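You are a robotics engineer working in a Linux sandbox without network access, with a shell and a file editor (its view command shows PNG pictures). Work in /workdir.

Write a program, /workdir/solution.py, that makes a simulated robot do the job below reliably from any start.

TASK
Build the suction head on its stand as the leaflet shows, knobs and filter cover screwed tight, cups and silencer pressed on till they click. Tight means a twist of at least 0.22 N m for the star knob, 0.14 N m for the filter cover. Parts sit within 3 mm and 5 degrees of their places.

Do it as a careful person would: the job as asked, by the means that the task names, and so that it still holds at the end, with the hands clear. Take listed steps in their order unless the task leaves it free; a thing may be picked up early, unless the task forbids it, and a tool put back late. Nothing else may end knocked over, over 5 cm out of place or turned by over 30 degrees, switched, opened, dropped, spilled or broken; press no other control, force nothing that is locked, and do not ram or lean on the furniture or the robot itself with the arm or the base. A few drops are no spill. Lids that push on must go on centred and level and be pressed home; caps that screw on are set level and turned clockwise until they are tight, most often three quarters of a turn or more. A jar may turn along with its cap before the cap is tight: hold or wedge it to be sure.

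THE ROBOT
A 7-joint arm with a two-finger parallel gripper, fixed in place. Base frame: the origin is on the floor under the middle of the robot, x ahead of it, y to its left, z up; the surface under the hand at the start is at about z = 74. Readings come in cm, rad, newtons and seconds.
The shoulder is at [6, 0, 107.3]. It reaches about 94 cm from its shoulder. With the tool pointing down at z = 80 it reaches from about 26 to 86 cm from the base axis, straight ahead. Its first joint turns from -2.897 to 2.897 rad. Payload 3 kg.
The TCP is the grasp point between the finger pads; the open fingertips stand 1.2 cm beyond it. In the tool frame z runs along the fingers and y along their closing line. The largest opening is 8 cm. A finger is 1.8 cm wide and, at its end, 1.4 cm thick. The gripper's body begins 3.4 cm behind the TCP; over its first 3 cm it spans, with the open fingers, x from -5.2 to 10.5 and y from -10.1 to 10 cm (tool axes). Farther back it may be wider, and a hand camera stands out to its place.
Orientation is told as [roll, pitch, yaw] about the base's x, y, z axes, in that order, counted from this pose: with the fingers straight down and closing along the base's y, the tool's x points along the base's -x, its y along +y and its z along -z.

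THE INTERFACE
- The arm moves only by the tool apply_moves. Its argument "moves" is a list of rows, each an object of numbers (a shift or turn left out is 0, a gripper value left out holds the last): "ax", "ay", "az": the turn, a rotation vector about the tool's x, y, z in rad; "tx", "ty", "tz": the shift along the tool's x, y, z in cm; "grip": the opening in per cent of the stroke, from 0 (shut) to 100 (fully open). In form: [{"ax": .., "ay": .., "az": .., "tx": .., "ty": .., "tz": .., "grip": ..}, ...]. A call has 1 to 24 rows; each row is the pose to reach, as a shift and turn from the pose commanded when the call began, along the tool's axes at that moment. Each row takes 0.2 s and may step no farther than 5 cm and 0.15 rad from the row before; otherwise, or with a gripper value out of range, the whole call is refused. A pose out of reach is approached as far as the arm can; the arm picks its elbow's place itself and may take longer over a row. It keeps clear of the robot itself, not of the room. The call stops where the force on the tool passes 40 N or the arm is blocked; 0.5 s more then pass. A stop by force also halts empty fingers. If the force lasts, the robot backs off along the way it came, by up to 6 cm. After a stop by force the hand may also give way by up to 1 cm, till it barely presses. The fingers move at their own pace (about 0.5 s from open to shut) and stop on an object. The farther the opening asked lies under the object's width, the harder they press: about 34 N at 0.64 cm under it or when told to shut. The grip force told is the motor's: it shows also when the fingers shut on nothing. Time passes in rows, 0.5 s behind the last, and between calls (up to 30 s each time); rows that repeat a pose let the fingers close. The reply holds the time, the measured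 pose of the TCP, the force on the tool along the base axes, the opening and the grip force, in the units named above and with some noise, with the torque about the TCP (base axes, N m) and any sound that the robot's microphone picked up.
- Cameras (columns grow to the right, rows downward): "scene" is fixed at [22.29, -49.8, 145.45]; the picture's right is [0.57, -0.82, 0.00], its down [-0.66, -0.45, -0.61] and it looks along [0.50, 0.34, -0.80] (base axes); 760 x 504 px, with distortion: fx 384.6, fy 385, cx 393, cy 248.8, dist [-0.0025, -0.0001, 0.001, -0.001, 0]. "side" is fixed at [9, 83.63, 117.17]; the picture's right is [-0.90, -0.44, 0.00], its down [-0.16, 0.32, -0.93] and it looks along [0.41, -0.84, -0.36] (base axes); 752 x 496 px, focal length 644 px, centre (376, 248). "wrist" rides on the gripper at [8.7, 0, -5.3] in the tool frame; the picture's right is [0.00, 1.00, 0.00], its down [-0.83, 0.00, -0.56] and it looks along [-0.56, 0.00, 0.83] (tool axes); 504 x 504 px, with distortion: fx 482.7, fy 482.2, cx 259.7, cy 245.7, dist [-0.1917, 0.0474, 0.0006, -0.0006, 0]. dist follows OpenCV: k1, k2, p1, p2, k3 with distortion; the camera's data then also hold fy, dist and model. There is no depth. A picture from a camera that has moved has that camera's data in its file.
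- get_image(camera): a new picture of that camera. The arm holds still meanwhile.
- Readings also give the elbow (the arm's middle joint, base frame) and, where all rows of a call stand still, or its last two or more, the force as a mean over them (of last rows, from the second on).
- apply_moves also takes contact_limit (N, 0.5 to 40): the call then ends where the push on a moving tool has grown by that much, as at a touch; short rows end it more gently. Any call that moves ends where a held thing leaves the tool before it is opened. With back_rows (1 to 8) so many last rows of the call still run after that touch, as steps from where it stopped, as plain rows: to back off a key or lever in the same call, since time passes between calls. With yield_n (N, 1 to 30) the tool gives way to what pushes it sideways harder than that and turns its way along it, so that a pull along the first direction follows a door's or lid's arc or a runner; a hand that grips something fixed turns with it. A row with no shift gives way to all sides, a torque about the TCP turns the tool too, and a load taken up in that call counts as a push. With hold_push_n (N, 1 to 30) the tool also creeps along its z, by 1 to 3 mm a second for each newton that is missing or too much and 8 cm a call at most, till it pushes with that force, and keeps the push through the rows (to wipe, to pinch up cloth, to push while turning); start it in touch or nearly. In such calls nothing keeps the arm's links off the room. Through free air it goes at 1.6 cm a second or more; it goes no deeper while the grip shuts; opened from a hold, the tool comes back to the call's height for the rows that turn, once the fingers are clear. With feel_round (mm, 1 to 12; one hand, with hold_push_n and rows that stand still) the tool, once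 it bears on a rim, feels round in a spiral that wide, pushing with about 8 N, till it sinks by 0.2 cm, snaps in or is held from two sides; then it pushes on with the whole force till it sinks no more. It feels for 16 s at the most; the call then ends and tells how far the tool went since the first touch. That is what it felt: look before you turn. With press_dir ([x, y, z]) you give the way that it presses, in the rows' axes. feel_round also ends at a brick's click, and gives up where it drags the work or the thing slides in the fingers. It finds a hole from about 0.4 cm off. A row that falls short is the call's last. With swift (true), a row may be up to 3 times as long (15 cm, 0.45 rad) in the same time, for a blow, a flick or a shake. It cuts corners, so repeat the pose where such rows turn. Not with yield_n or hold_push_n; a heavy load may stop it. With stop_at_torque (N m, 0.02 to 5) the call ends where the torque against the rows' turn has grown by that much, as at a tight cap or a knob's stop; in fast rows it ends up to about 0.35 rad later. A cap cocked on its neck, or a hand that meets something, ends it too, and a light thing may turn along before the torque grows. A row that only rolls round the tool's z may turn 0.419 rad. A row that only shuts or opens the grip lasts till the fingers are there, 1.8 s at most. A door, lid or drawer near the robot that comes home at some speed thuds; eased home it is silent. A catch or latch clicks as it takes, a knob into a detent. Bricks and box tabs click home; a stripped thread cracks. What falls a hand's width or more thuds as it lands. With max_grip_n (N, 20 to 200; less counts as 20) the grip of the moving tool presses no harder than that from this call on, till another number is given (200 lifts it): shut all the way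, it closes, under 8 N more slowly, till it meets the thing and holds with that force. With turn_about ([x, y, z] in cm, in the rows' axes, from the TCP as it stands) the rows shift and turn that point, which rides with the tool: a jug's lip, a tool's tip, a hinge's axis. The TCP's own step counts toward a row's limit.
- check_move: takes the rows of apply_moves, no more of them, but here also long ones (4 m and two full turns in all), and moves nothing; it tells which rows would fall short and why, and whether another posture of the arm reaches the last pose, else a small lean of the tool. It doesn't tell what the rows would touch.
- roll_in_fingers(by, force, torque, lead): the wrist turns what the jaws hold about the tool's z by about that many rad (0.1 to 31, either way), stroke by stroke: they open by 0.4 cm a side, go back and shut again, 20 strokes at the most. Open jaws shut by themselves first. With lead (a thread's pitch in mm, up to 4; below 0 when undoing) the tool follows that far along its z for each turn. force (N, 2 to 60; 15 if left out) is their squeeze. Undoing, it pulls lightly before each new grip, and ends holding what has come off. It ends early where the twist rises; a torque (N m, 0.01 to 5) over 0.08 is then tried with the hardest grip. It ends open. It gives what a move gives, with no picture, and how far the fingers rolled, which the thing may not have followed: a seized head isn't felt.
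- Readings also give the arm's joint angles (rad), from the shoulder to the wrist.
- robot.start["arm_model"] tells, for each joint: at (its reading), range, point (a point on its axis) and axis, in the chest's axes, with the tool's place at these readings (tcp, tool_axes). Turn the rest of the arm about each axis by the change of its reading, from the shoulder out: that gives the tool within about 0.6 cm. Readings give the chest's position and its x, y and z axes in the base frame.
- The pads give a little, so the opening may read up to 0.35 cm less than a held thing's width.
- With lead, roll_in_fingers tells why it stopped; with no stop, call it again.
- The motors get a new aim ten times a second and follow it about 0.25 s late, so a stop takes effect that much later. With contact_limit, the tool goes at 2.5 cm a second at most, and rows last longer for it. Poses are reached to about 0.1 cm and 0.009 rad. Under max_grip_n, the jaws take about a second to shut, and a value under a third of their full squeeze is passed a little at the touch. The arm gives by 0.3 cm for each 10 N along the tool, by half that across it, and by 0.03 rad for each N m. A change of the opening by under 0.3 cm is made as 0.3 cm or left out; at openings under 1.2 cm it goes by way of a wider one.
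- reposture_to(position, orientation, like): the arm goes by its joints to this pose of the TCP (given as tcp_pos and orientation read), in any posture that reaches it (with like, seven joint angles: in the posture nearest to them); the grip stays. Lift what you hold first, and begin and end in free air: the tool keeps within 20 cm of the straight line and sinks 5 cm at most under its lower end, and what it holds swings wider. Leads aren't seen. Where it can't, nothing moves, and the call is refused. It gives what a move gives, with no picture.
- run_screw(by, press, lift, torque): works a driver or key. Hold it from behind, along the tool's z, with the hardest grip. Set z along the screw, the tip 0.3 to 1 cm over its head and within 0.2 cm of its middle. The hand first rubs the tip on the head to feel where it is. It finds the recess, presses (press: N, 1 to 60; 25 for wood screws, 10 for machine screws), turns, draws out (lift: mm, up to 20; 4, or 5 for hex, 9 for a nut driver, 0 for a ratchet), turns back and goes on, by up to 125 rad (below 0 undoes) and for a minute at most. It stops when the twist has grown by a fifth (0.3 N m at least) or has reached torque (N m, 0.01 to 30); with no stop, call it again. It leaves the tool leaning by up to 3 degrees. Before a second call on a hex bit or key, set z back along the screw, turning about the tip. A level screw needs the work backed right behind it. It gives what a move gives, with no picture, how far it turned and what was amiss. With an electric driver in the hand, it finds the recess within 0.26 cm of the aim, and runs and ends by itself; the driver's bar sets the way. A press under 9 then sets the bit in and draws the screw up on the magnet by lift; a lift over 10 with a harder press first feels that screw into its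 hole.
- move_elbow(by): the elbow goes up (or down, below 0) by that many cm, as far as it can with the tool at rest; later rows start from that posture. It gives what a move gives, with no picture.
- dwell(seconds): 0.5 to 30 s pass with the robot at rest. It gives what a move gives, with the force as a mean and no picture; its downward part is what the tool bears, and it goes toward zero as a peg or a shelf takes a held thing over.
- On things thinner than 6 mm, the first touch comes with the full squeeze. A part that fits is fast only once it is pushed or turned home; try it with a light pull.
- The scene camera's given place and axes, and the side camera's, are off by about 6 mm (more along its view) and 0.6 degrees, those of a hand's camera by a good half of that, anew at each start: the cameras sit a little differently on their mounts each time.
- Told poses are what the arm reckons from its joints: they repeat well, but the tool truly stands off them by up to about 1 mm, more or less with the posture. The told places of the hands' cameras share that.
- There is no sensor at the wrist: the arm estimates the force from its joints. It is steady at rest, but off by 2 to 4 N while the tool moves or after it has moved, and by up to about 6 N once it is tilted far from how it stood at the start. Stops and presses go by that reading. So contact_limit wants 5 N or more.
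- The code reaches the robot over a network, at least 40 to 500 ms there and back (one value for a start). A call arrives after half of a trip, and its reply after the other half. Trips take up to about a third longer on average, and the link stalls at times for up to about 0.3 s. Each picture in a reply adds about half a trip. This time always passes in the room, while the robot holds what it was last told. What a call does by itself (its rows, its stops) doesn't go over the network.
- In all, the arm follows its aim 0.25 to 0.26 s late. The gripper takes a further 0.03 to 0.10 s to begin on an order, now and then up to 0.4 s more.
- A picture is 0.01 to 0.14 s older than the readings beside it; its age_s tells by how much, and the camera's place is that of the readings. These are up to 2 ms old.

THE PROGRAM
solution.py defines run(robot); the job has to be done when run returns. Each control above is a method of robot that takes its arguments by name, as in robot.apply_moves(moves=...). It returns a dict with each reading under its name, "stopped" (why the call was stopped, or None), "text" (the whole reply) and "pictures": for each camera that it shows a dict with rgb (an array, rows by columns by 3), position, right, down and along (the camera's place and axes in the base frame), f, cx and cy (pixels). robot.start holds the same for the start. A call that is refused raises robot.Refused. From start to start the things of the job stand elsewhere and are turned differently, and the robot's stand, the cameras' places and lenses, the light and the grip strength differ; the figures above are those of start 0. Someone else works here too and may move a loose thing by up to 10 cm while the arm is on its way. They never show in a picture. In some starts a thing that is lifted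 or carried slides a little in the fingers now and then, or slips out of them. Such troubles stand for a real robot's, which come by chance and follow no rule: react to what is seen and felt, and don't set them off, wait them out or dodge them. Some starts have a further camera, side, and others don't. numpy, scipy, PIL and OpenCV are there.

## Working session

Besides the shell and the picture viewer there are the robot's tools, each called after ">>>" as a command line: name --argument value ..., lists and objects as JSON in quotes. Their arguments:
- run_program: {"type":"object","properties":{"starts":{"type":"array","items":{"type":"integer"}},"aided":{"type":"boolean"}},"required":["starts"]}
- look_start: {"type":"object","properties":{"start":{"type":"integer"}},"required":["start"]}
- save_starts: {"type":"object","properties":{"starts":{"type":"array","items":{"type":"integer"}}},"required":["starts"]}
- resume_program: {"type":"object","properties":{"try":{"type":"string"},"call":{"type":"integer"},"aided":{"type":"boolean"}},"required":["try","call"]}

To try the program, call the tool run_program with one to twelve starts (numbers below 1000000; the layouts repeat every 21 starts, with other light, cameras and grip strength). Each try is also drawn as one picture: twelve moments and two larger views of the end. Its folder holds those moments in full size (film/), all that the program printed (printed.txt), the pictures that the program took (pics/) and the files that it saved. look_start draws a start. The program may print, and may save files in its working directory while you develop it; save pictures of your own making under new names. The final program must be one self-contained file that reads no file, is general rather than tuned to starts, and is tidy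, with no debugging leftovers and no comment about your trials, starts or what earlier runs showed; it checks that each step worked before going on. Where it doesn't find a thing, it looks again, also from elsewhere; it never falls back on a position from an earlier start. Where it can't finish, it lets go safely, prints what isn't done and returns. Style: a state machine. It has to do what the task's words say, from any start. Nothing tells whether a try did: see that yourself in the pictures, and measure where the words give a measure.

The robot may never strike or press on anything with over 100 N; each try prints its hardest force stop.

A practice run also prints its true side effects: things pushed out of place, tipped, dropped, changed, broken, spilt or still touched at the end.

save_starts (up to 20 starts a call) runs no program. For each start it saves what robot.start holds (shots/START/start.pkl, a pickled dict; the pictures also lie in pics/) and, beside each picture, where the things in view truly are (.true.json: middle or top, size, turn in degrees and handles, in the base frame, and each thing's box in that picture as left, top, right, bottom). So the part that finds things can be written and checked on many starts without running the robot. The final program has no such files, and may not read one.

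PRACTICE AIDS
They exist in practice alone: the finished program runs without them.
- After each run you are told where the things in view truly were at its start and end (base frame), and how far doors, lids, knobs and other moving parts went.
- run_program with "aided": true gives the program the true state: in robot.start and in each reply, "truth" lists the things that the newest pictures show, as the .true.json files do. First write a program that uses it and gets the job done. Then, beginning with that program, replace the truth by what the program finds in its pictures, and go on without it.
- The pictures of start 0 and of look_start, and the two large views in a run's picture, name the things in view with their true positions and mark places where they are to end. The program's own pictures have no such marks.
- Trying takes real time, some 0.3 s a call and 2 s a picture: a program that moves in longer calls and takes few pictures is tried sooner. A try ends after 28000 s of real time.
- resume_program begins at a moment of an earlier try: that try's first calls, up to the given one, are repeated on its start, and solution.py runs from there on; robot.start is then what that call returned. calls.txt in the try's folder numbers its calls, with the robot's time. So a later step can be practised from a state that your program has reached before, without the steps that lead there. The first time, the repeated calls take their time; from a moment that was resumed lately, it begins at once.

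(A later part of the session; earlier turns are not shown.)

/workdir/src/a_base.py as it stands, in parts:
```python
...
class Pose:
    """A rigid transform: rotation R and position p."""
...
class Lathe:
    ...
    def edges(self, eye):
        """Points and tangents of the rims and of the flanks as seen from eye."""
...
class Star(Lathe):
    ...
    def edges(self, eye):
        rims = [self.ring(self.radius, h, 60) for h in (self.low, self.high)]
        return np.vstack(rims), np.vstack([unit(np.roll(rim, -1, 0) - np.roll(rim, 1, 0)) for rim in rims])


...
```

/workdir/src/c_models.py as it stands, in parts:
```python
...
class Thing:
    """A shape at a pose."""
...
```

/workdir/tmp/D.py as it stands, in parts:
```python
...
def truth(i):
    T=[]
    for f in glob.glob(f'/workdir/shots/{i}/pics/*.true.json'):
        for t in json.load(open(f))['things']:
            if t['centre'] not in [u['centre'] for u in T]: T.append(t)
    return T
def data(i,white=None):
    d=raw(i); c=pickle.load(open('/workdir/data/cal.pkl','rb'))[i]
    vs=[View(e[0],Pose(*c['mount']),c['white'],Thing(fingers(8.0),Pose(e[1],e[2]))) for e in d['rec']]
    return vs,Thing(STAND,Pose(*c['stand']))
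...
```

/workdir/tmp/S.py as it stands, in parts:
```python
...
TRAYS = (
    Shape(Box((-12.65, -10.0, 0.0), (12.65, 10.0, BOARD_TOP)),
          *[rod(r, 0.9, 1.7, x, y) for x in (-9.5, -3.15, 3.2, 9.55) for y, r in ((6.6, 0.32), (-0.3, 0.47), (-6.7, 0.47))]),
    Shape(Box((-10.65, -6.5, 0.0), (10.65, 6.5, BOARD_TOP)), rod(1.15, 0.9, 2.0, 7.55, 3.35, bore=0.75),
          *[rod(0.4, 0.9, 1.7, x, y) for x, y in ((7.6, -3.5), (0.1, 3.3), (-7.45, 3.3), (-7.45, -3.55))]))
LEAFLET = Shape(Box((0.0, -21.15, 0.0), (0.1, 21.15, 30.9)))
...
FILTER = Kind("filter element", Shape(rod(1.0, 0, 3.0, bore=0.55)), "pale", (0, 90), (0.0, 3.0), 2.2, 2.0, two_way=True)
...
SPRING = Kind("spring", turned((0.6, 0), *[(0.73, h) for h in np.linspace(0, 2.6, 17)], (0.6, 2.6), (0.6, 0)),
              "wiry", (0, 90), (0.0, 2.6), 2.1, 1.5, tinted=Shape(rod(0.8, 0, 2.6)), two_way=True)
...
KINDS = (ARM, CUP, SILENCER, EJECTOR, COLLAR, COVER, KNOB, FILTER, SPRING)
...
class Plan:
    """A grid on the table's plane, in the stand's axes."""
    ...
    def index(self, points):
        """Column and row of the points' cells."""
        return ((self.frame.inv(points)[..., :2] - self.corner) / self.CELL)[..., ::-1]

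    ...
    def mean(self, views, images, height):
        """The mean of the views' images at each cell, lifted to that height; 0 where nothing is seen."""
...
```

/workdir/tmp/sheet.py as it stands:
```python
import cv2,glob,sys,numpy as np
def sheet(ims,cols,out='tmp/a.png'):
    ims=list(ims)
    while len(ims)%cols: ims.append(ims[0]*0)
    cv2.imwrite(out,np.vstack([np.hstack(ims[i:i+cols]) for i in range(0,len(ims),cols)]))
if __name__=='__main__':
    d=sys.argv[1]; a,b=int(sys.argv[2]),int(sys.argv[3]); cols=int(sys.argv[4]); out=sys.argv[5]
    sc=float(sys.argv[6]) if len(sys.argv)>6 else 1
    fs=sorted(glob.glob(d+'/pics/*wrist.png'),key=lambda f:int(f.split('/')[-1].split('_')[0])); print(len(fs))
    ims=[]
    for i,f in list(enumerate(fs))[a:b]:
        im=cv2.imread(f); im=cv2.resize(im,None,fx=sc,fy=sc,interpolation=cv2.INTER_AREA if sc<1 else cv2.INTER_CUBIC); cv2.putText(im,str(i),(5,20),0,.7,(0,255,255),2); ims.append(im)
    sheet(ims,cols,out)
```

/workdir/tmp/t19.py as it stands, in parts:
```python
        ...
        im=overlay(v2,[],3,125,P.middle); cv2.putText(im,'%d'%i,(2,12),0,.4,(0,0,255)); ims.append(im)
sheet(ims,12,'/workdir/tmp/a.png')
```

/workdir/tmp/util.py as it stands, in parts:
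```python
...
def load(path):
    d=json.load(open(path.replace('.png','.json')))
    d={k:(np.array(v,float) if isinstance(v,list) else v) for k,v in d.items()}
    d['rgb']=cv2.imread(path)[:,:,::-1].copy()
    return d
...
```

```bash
                labels = cv2.connectedComponents((clues > 0.7 * clue).astype(np.uint8))[1]
                patch = labels == labels.flat[clues.argmax()]
                spot = plan.points[patch].mean(0)
                clues[cv2.dilate(patch.astype(np.uint8), plan.disc(1.2)) > 0] = 0
            clues[np.linalg.norm(plan.points - spot, axis=2) < 1.8] = 0
            score, part = match(kind, best_views(views, spot + UP, 4), spot, self.levels(spot))
            found.append((score, part))
            if score > 0.55:
                good_clues.append(clue)
                clues[part.distance(plan.points + UP) < 1.0] = 0
        return sorted(found, key=first, reverse=True)

    def find_clutter(self, views):
        """Points on the outside of whatever stands on the table and is not known otherwise."""
        plan = self.plan
        heights = carve(plan, views, self.boards + self.fitted + self.loose) * cv2.erode(self.table, plan.disc(2.0))
        face = self.leaflet.pose.inv(plan.points)
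        heights[(np.abs(face[..., 1]) < LEAFLET.solids[0].half[1] + 0.5) & (face[..., 0] > -1.0) & (face[..., 2] < 8.5)] = 0
        for thing in [self.stand] + self.loose:
            heights[thing.distance(plan.points + UP) < 1.5] = 0
        heights = cv2.morphologyEx(heights, cv2.MORPH_OPEN, plan.disc(0.8))[::2, ::2]
        solid = heights[..., None] >= np.arange(0.0, TALLEST, 0.8) + 1.0
        row, column, layer = np.nonzero(solid & ~ndimage.binary_erosion(solid))
        return plan.points[2 * row, 2 * column] + np.outer(0.8 * layer + 1.0, UP)

    def parking_spots(self, part):
        """Places on the bare table where there is room to set a part down and take it again, the best first."""
        plan, free = self.plan, cv2.erode(self.table, self.plan.disc(3.0), borderValue=0)
        cloud = self.room([other for other in self.loose if other is not part] + self.finished_head()).cloud
        column, row = np.clip(plan.index(cloud), 0, np.array(free.shape[::-1]) - 1).astype(int).T
        free[row, column] = 0
        for board in self.boards:
            free[board.off_board(plan.points) < 0] = 0
        space = cv2.distanceTransform(free, cv2.DIST_L2, 5) * plan.CELL
        reach = np.linalg.norm(plan.points[..., :2], axis=2)
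        merit = np.minimum(space, 9.0) - 0.05 * np.linalg.norm(plan.points - part.middle, axis=2) - 0.3 * np.maximum(np.abs(reach - 55) - 10, 0)
        merit[(space < min(part.shape.radius, 8.0) + 1.5) | (reach > 76)] = -np.inf
        spots = []
        while len(spots) < 12 and np.isfinite(merit.max()):
            spots.append(plan.peak(merit))
            merit[np.linalg.norm(plan.points - spots[-1], axis=2) < 5.0] = -np.inf
        return spots
E
sed -i 's/^HUES = /LEAST_LIKENESS = 0.4\nHUES = /' src/d_vision.py
cat > src/f_plan.py <<'E'
# ---------------------------------------------------------------- keeping clear

STANDOFF = 7.5
HOVER = 4.5
PICK_LEANS = (0.0, 0.15, -0.15, 0.3, -0.3, -0.42, -0.48, -0.53, 0.45, 0.6, 0.75, 0.85, 0.92)
MOST_FITTING_LEAN = 0.35


@functools.lru_cache(200)
def hand_rims(opening):
    """Points along the hand's edges, in the tool frame."""
    return np.vstack([points for box in fingers(opening).solids for points in (box.corners, box.lines[0])]
                     + [points for box in HAND_BODY.solids for points in (box.corners, box.lines[0][::3])])


class Room:
    """What is in the hand's way: the table, the boards on it, and a cloud of points on everything else."""

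    FAR = 3.0

    def __init__(self, level, boards=(), cloud=np.zeros((0, 3))):
        self.level, self.boards, self.cloud = level, boards, cloud

    def near(self, point, radius=32.0):
        return Room(self.level, self.boards, self.cloud[np.linalg.norm((self.cloud - point)[:, :2], axis=1) < radius])

    def headroom(self, points):
        """How far the lowest of points lies above the table or a board."""
        heights = points[:, 2] - self.level
        low = heights < heights.min() + BOARD_TOP
        for board in self.boards:
            over = board.off_board(points[low]) < 0.2
            if over.any():
                heights = np.append(heights, points[low][over, 2].min() - self.level - BOARD_TOP)
        return heights.min()

    def clearance(self, pose, opening, load=None):
        """The least gap in cm between the room and the hand, with its load (a part in the tool frame)."""
        opening = round(opening, 1)
        points = pose(hand_rims(opening))
        least = min(self.FAR, self.headroom(points) + 0.3)
        near = self.cloud[((self.cloud > points.min(0) - least) & (self.cloud < points.max(0) + least)).all(1)]
        local = pose.inv(near)
        for box in HAND_BODY.solids + fingers(opening).solids:
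            close = local[(np.abs(local - box.centre) - box.half).max(1) < least]
            least = box.distance(close).min(initial=least)
        if load:
            load = load.placed(pose)
            close = self.cloud[np.linalg.norm(self.cloud - load.middle, axis=1) < load.shape.radius + least]
            least = min(least, 0.4 + load.distance(close).min(initial=self.headroom(load.pose(load.shape.corners))))
        return least

    def arm_clearance(self, points, axes):
        """The same for the wrist and forearm, from the joints' points and axes."""
        elbow, wrist, last = points[3], points[5], points[6]
        balls = [wrist, last, wrist + 7.0 * axes[5], wrist - 7.0 * axes[5], *np.linspace(elbow, wrist, 5)[:-1]]
        high = self.cloud[self.cloud[:, 2] > min(ball[2] for ball in balls) - 10.0]
        return min(np.linalg.norm(high - ball, axis=1).min(initial=ball[2] - self.level) for ball in balls) - 6.5


@dataclass
class Grip:
    """A way to take a part."""

    part: Part
    tool: Pose
    opening: float

    @property
    def held(self):
        return self.part.placed(self.tool.inv)

    @property
    def way(self):
        held = self.held
        return [(self.tool, self.opening, None)] + [(self.tool.back(d), self.opening, held) for d in (2.0, 4.5, STANDOFF)]


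def lean_on(held):
    """The tool's lean when the held part is upright."""
    return np.arctan2(held.pose.axis[0], -held.pose.axis[2])


def loose_opening(kind):
    return kind.width + 0.8


def grips(part, room):
    """The ways to close the pads on a part with the hand clear of the table: (cost, grip)."""
    kind, axis = part.kind, part.pose.axis
    standing = abs(axis[2]) > 0.99
    rolls = np.arange(12) * np.pi / 12 if standing else (0.0, 0.25, -0.25)
    ends = [part, part.flipped()] if kind.two_way else [part]
    heights = [h for h in kind.hold + 0.3 * np.arange(-8, 4) if kind.band[0] + 0.2 < h < kind.band[1] + 0.7]
    for roll, yaw, lean in itertools.product(rolls, bearing(axis) + np.array([0.0, np.pi]), PICK_LEANS):
        R = turn(axis * roll) @ tool_axes(yaw, lean)
        for end, post in itertools.product(ends, kind.posts):
            if standing and kind.two_way and end.pose.axis[2] < 0:
                continue
            contact = end.pose(np.linspace([post, 0, kind.band[0]], [post, 0, kind.band[1]], 40))
            for height, margin in itertools.product(heights, (0.7, 0.4)):
                tool, opening = Pose(R, end.pose([post, 0.0, height])), round(kind.width + 2 * margin, 1)
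                tool = tool.shifted(UP * max(0.0, 0.15 - room.headroom(tool(hand_rims(opening)))))
                x, _, z = tool.inv(contact).T
                length = ((np.abs(x) < 0.75) & (z > -0.7) & (z < FINGERTIP - 0.1)).mean() * (kind.band[1] - kind.band[0])
                if length > 0.5:
                    cost = 0.8 * abs(height - kind.hold) + max(0.0, 1.0 - length) + 2.0 * (0.7 - margin) + 2.0 * abs(R[2, 1])
                    yield cost, Grip(end, tool, opening)


def rests(held, tilt):
    """The held part set down at that tilt on a bare table at the origin: (cost, tool pose)."""
    for goal, slack in itertools.product({np.radians(tilt), -np.radians(tilt)}, (0.0, 0.05, -0.05, 0.1, -0.1, 0.15, -0.15)):
        R = tool_axes(0.0, lean_on(held) + goal + slack)
        tool = resting(held.kind, R @ held.pose.R, np.zeros(3), 0.0).pose @ held.pose.inv
        if tool(hand_rims(FULL_OPENING))[:, 2].min() > 0.1:
            yield 10.0 * abs(slack), tool


class Planner:
    """Finds tool poses and ways that the arm reaches and that keep clear of a room."""

    def __init__(self, arm):
        self.arm = arm
        self.kinematics = Kinematics(arm.robot.start)

    def postures(self, poses, seed=None):
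        """Joint angles for the poses, and how much room each leaves to the joints' ends (below 0: out of reach)."""
        R, p = np.array([pose.R for pose in poses]), np.array([pose.p for pose in poses])
        q, reached = self.kinematics.solve(R, p, seed)
        ease = np.minimum(q - self.kinematics.low, self.kinematics.high - q)
        ease[:, 3] -= np.where(q[:, 3] < 1.5, 0.35, 0.0)
        hand = np.stack([p + R @ point for point in ([0, 0, 0], [11, 0, -6], [0, 10, -7], [0, -10, -7])], 1)
        off_trunk = np.linalg.norm((hand - self.kinematics.shoulder)[..., :2], axis=2).min(1) > 16.0
        return q, np.where(reached & off_trunk, ease.min(1) - 0.15, -1.0)

    def arm_clearance(self, room, q):
        _, _, points, axes = self.kinematics.forward(q[None])
        return room.arm_clearance(points[0], axes[0])

    def awkwardness(self, tool):
        """How far the camera is turned from facing away from the robot, in rad."""
        return abs(wrap(yaw_and_lean(tool.R)[0] - bearing(tool.p - self.kinematics.shoulder)))

    def workable(self, room, options):
        """Of options (cost, way, answer), the answers whose way is clear and in reach, the good ones first.

        A way is a list of (tool pose, opening, load) that begins at the tightest place."""
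        options = sorted(options, key=first)
        for start in range(0, len(options), 100):
            passed = []
            for cost, way, answer in options[start:start + 100]:
                near, least = room.near(way[0][0].p), Room.FAR
                for step in way:
                    least = min(least, near.clearance(*step)) if least > 0.3 else least
                if least > 0.3:
                    passed.append((cost + 1.5 * max(0.0, 1.2 - least), way, answer))
            if passed:
                q, ease = self.postures([way[i][0] for _, way, _ in passed for i in (0, -1)])
                ease = ease.reshape(-1, 2).min(1)
                costs = [cost + 2.0 * max(0.0, 0.3 - room_left) for (cost, _, _), room_left in zip(passed, ease)]
                for i in np.argsort(costs):
                    if ease[i] > 0 and self.arm_clearance(room, q[2 * i]) > 0.5:
                        yield passed[i][2]

    def picks(self, room, part, price):
        """The workable grips on a part; price(held) adds to their cost, or rules them out with None."""
        options = []
        for cost, grip in grips(part, room):
            extra = price(grip.held)
            if extra is not None:
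                options.append((cost + extra + 0.15 * self.awkwardness(grip.tool), grip.way, grip))
        for grip in self.workable(room, options):
            own = grip.held.skin()
            if min(HAND_BODY.distance(own).min(), fingers(grip.opening).distance(own).min()) > 0.15:
                yield grip

    def fitting(self, room, held, target, rise):
        """A tool pose that holds a part at target and can come down to it from rise, or None."""
        options = []
        for yaw in np.arange(0, 2 * np.pi, np.pi if held.kind is ARM else np.pi / 12):
            tool = target @ Pose(turn_z(yaw)) @ held.pose.inv
            way = [(tool.shifted(height * UP), loose_opening(held.kind), None) for height in (0.0, rise)]
            options.append((0.3 * self.awkwardness(tool), way, tool))
        return next(self.workable(room, options), None)

    def parking(self, room, held, tilt, spots):
        """A tool pose that sets a part down at that tilt on one of spots, or None."""
        options = []
        for cost, rest in sorted(rests(held, tilt), key=first)[:1]:
            for (rank, spot), yaw in itertools.product(enumerate(spots), np.arange(12) * np.pi / 6):
                tool, opening = Pose(turn_z(yaw), spot) @ rest, loose_opening(held.kind)
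                way = [(tool, opening, None), (tool.shifted(2.0 * UP), opening, held), (tool.back(STANDOFF), opening, None)]
                options.append((0.3 * rank + 0.6 * self.awkwardness(tool), way, tool))
        return next(self.workable(room, options), None)

    def viewpoint(self, room, target, distance, yaw, lean, lowest=0.0):
        """A tool pose near that yaw and lean from which the camera looks at target, or None."""
        turns = sorted(itertools.product(np.arange(-12, 12) * np.pi / 12, np.arange(-0.3, 0.91, 0.15)),
                       key=lambda way: 0.4 * abs(way[0]) + abs(way[1] - lean))
        poses = []
        for swing, tip in turns:
            R = tool_axes(yaw + swing, tip)
            p = target - R @ (LENS + distance * SIGHT_LINE)
            poses.append(Pose(R, p - R @ SIGHT_LINE * min(0.0, p[2] - lowest) / (R @ SIGHT_LINE)[2]))
        for some in (poses[:20], poses[20:]):
            for pose, q, ease in zip(some, *self.postures(some)):
                if ease > 0.1 and min(room.clearance(pose, FULL_OPENING), self.arm_clearance(room, q)) > 2.0:
                    return pose
        return None

    def route(self, room, goal, opening, load=None):
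        """Poses that lead to goal: up, across by the joints, and down, as low as is clear; or None."""
        start = self.arm.aim
        for height in room.level + np.array([0.0, 10.0, 15.0, 20.0, 25.0, 32.0, 40.0]):
            up, over = (pose.shifted(UP * max(0.0, height - pose.p[2])) for pose in (start, goal))
            (q_up,), (ease_up,) = self.postures([up], [self.arm.joints])
            (q_over,), (ease_over,) = self.postures([over])
            if up.p[2] > start.p[2] and ease_up < -0.5 or ease_over < -0.5:
                continue
            q = q_up + np.outer(np.linspace(0, 1, 120), q_over - q_up)
            R, p, _, _ = self.kinematics.forward(q)
            across, q_across = [up], []
            for i in range(1, len(q) - 1):
                if len(between(across[-1], Pose(R[i + 1], p[i + 1]))) > 1:
                    across.append(Pose(R[i], p[i]))
                    q_across.append(q[i])
            way = []
            for pose in [up] * (up.p[2] > start.p[2]) + across + [over] * (1 + (over.p[2] > goal.p[2])) + [goal]:
                way += between(way[-1] if way else start, pose)
            margins = [min(2.5, 0.4 * min(gap(pose, start), gap(pose, goal)) - 0.3) for pose in way]
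            if (all(margin < 0 or room.clearance(pose, opening, load) > margin for pose, margin in zip(way, margins))
                    and all(self.arm_clearance(room, q) > 0.5 for q in q_across)):
                return way
        return None
E
python3 build.py; cd tmp; cat > t10.py <<'E'
from D import *
import sys,S
cv2.setNumThreads(1)
def det(i):
    vs,st=data(i); t=time.time()
    B=Bench(st,vs[:13],seats_in_order()); log=[]
    orig=B.candidates
    def c(*a):
        r=orig(*a); log.extend((s,p.kind.name,p.pose.R,p.pose.p,0,0) for s,p in r); return r
    B.candidates=c; B.study(vs)
    pickle.dump((log,[(TRAYS.index(t.shape),t.pose.R,t.pose.p) for t in B.trays],B.clutter,B.table,(B.leaflet.pose.R,B.leaflet.pose.p),[(p.kind.name,p.pose.R,p.pose.p) for p in B.loose]),open(f'/workdir/data/c{i}.pkl','wb')); print(i,len(B.trays),len(B.loose),len(log),'%.0fs'%(time.time()-t),flush=True)
if __name__=='__main__':
    for i in map(int,sys.argv[1:]): det(i)
E
sed -i 's/P.kind.count/CNT[P.kind.name]/; s/k.count/CNT[k.name]/; s/^K=/CNT={k.name:[s.kind for s in seats_in_order()].count(k) for k in KINDS}\nK=/' t11.py
export OMP_NUM_THREADS=1 OPENBLAS_NUM_THREADS=1; (python3 t10.py 1 3 5 7 9 11 13 15 17 19 21 & python3 t10.py 2 4 6 8 10 12 14 16 18 20; wait) | tr '\n' ';'; echo; python3 t11.py `seq 1 21`
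```

```text
1 2 17 79 17s;2 2 17 74 18s;4 2 17 73 13s;3 2 17 75 15s;6 2 16 76 13s;5 2 19 74 13s;8 2 17 75 10s;7 2 18 78 15s;10 2 17 76 12s;9 2 17 79 18s;12 2 17 80 14s;11 2 16 78 18s;14 2 16 79 16s;13 2 17 69 13s;16 2 16 74 14s;15 2 16 75 14s;18 2 17 79 15s;17 2 18 77 16s;20 2 19 75 14s;19 2 19 79 13s;21 2 17 75 12s;
1: cro[90 89 |17] cup[98 96 96 96 |0] sil[82(t94) |0] eje[95 |32] col[93 93 93 92 |53] fil[61(t179) |35] sta[80 72 |36] fil[49? |48] spr[40?(t90) 36? 35? 33? |32] 
2: cro[91 91 |19] cup[96 92 92 85(t58/59) |0] sil[81(t92) |0] eje[94 |29] col[95 94 92 92 |54] fil[61 |32] sta[89 86 |34] fil[47?(t87) |38] spr[41? 36? 31? 31? |30] 
3: cro[91 86 |19] cup[96 95 95 95 |0] sil[74(t92) |0] eje[95 |31] col[90 84 80 69 |56] fil[73 |28] sta[90 39? |38] fil[65 |49] spr[75 40? 34? 34?(t91) |31] 
4: cro[92 91 |19] cup[97 96 94 91 |0] sil[87(t95) |0] eje[74(t92/91) |30] col[95 92 83 80 |56] fil[74 |32] sta[87 87 |35] fil[41? |34] spr[45? 36? 33? 33? |31] 
5: cro[94 93 |19] cup[98 96 96 94 |0] sil[92(t179) |0] eje[96 |27] col[96 96 95 84 |53] fil[65 |36] sta[91 64 |38] fil[57(t89/90) |46] spr[88 86 43? 33? |33] 
6: cro[93 91 |20] cup[98 97 96 93 |0] sil[74(t91) |0] eje[97 |38] col[95 92 92 88 |56] fil[71 |36] sta[44?(t62) 37? |34] fil[43? |30] spr[42? 34? 34? 31? |29] 
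7: cro[90 85 |18] cup[98 97 95 94 |0] sil[75(t87) |0] eje[96 |42] col[96 95 94 93 |43] fil[56 |32] sta[87 84 |41] fil[63 |47] spr[71 44? 33? 33? |32] 
8: cro[88 87 |18] cup[95 93 93 92 |0] sil[75(t94) |0] eje[95 |30] col[93 89 82(t45/43) 81 |55] fil[77 |42] sta[86 85 |40] fil[46? |45] spr[42? 34? 32? 31? |31] 
9: cro[92 89 |18] cup[97 95 95 93 |0] sil[79(t93) |0] eje[94 |36] col[96 94 94 87 |54] fil[74 |35] sta[90 85 |34] fil[44? |34] spr[42? 37? 34? 32? |31] 
10: cro[93 91 |24] cup[98 96 95 95 |56] sil[71(t90) |0] eje[92 |35] col[94 93 93 89 |54] fil[82 |38] sta[86 85 |39] fil[44? |42] spr[41?(t90) 39? 36? 32? |32] 
11: cro[92 89 |24] cup[97 96 94 93 |44] sil[93(t179) |0] eje[96 |31] col[94 94 92 92 |47] fil[72 |34] sta[83 80 |33] fil[42? |30] spr[37? 35? 32? 30? |29] 
12: cro[89 84 |21] cup[96 95 94 93 |58] sil[69(t93) |0] eje[89 |34] col[92 92 79 73 |49] fil[61 |28] sta[85 85 |40] fil[52 |37] spr[41? 30? 29? 28? |26] 
13: cro[90 88(e0.3) |20] cup[97 95 95 93 |0] sil[73(t87) |0] eje[94 |35] col[94 93 92(e0.3) 91 |45] fil[77 |33] sta[89 89 |43] fil[61 |24] spr[43? 31? 30? 28? |27] 
14: cro[93 88 |19] cup[96 95 95 93 |0] sil[75(t94) |0] eje[79(t91/91) |31] col[94 94 82(t47/45) 82(t47/45) |40] fil[60 |38] sta[89 86 |37] fil[55 |47] spr[38? 36? 35? 35? |27] 
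15: cro[92 90 |19] cup[97 97 95 93 |0] sil[66 |0] eje[97 |32] col[97 96 94 91 |53] fil[70 |28] sta[89 88 |36] fil[39?(t89) |39] spr[42? 34? 34? 32? |32] 
16: cro[93 92 |18] cup[97 95 94 89(t56/56) |0] sil[93(t179) |0] eje[94 |29] col[97 93 88 79 |55] fil[77 |31] sta[87 71 |35] fil[45?(t87) |38] spr[37? 33? 31? 31? |30] 
17: cro[92 88 |25] cup[95 94 94 92 |69] sil[95(t179) |0] eje[93 |34] col[95 94 94 92 |49] fil[70 |35] sta[78 52?(t179) |39] fil[62 |49] spr[45? 43? 32? 31? |29] 
18: cro[93 92 |21] cup[95 95 94 94 |0] sil[54(t84) |40] eje[92 |34] col[96 93 89 85 |52] fil[72 |35] sta[84 79 |37] fil[46? |39] spr[42? 38? 34? 33? |31] 
19: cro[94 92 |19] cup[98 97 97 97 |50] sil[96(t179) |0] eje[96 |29] col[95 95 95 94 |48] fil[77 |32] sta[87 65 |47] fil[52? |28] spr[86 79 44 33 |33] 
20: cro[92 89 |17] cup[95 95 95 84(t59/60) |0] sil[95(t179) |0] eje[78(t92/91) |32] col[91 91 83(t89/90) 82 |48] fil[64 |29] sta[88 85 |38] fil[56 |50] spr[80 72 40? 34? |29] 
21: cro[91 91 |19] cup[97 95 94 94 |0] sil[80(t91) |0] eje[96 |29] col[95 94 90 83 |49] fil[69 |29] sta[84 84 |40] fil[44? |28] spr[44? 34? 32? 31? |26] 
```

```bash
cd /workdir/tmp; cat > t16.py <<'E'
from D import *
import sys
ims=[]; K={k.name:k for k in KINDS}
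for i in map(int,sys.argv[1].split(',')):
    C,tr,cl,table,lf,loose=pickle.load(open(f'/workdir/data/c{i}.pkl','rb'))
    vs,st=data(i); plan=Plan(st.pose)
    im=np.dstack([plan.mean(vs[:13],[v.rgb[...,c] for v in vs[:13]],0.) for c in (2,1,0)]).astype(np.uint8); im[table==0]//=2
    im=cv2.resize(im,None,fx=1.4,fy=1.4); ix=lambda p:tuple((plan.index(np.array(p))*1.4).astype(int))
    for p in cl[np.argsort(cl[:,2])]: cv2.circle(im,ix(p),0,(255-int((p[2]-74)*8),0,int((p[2]-74)*8)),1)
    for t in [Thing(LEAFLET,Pose(*lf))]+[Thing(TRAYS[k],Pose(R,p)) for k,R,p in tr]:
        for p in t.edges(t.pose.p+[0,0,99])[0]: cv2.circle(im,ix(p),0,(0,255,0),1)
    for t in truth(i): cv2.circle(im,ix(t['centre']),4,(255,255,255),1)
    for c in C:
        if c[1] in (SPRING.name,FILTER.name): cv2.drawMarker(im,ix(c[3]),(0,255,255) if c[1]=='spring' else (255,255,0),0,5)
    cv2.putText(im,str(i),(2,15),0,.5,(0,255,255)); ims.append(im)
sheet(ims,3,'/workdir/tmp/a.png')
E
python3 t16.py 1,2,3,6,9,12,15,17,20
```

```text
(no output)
```

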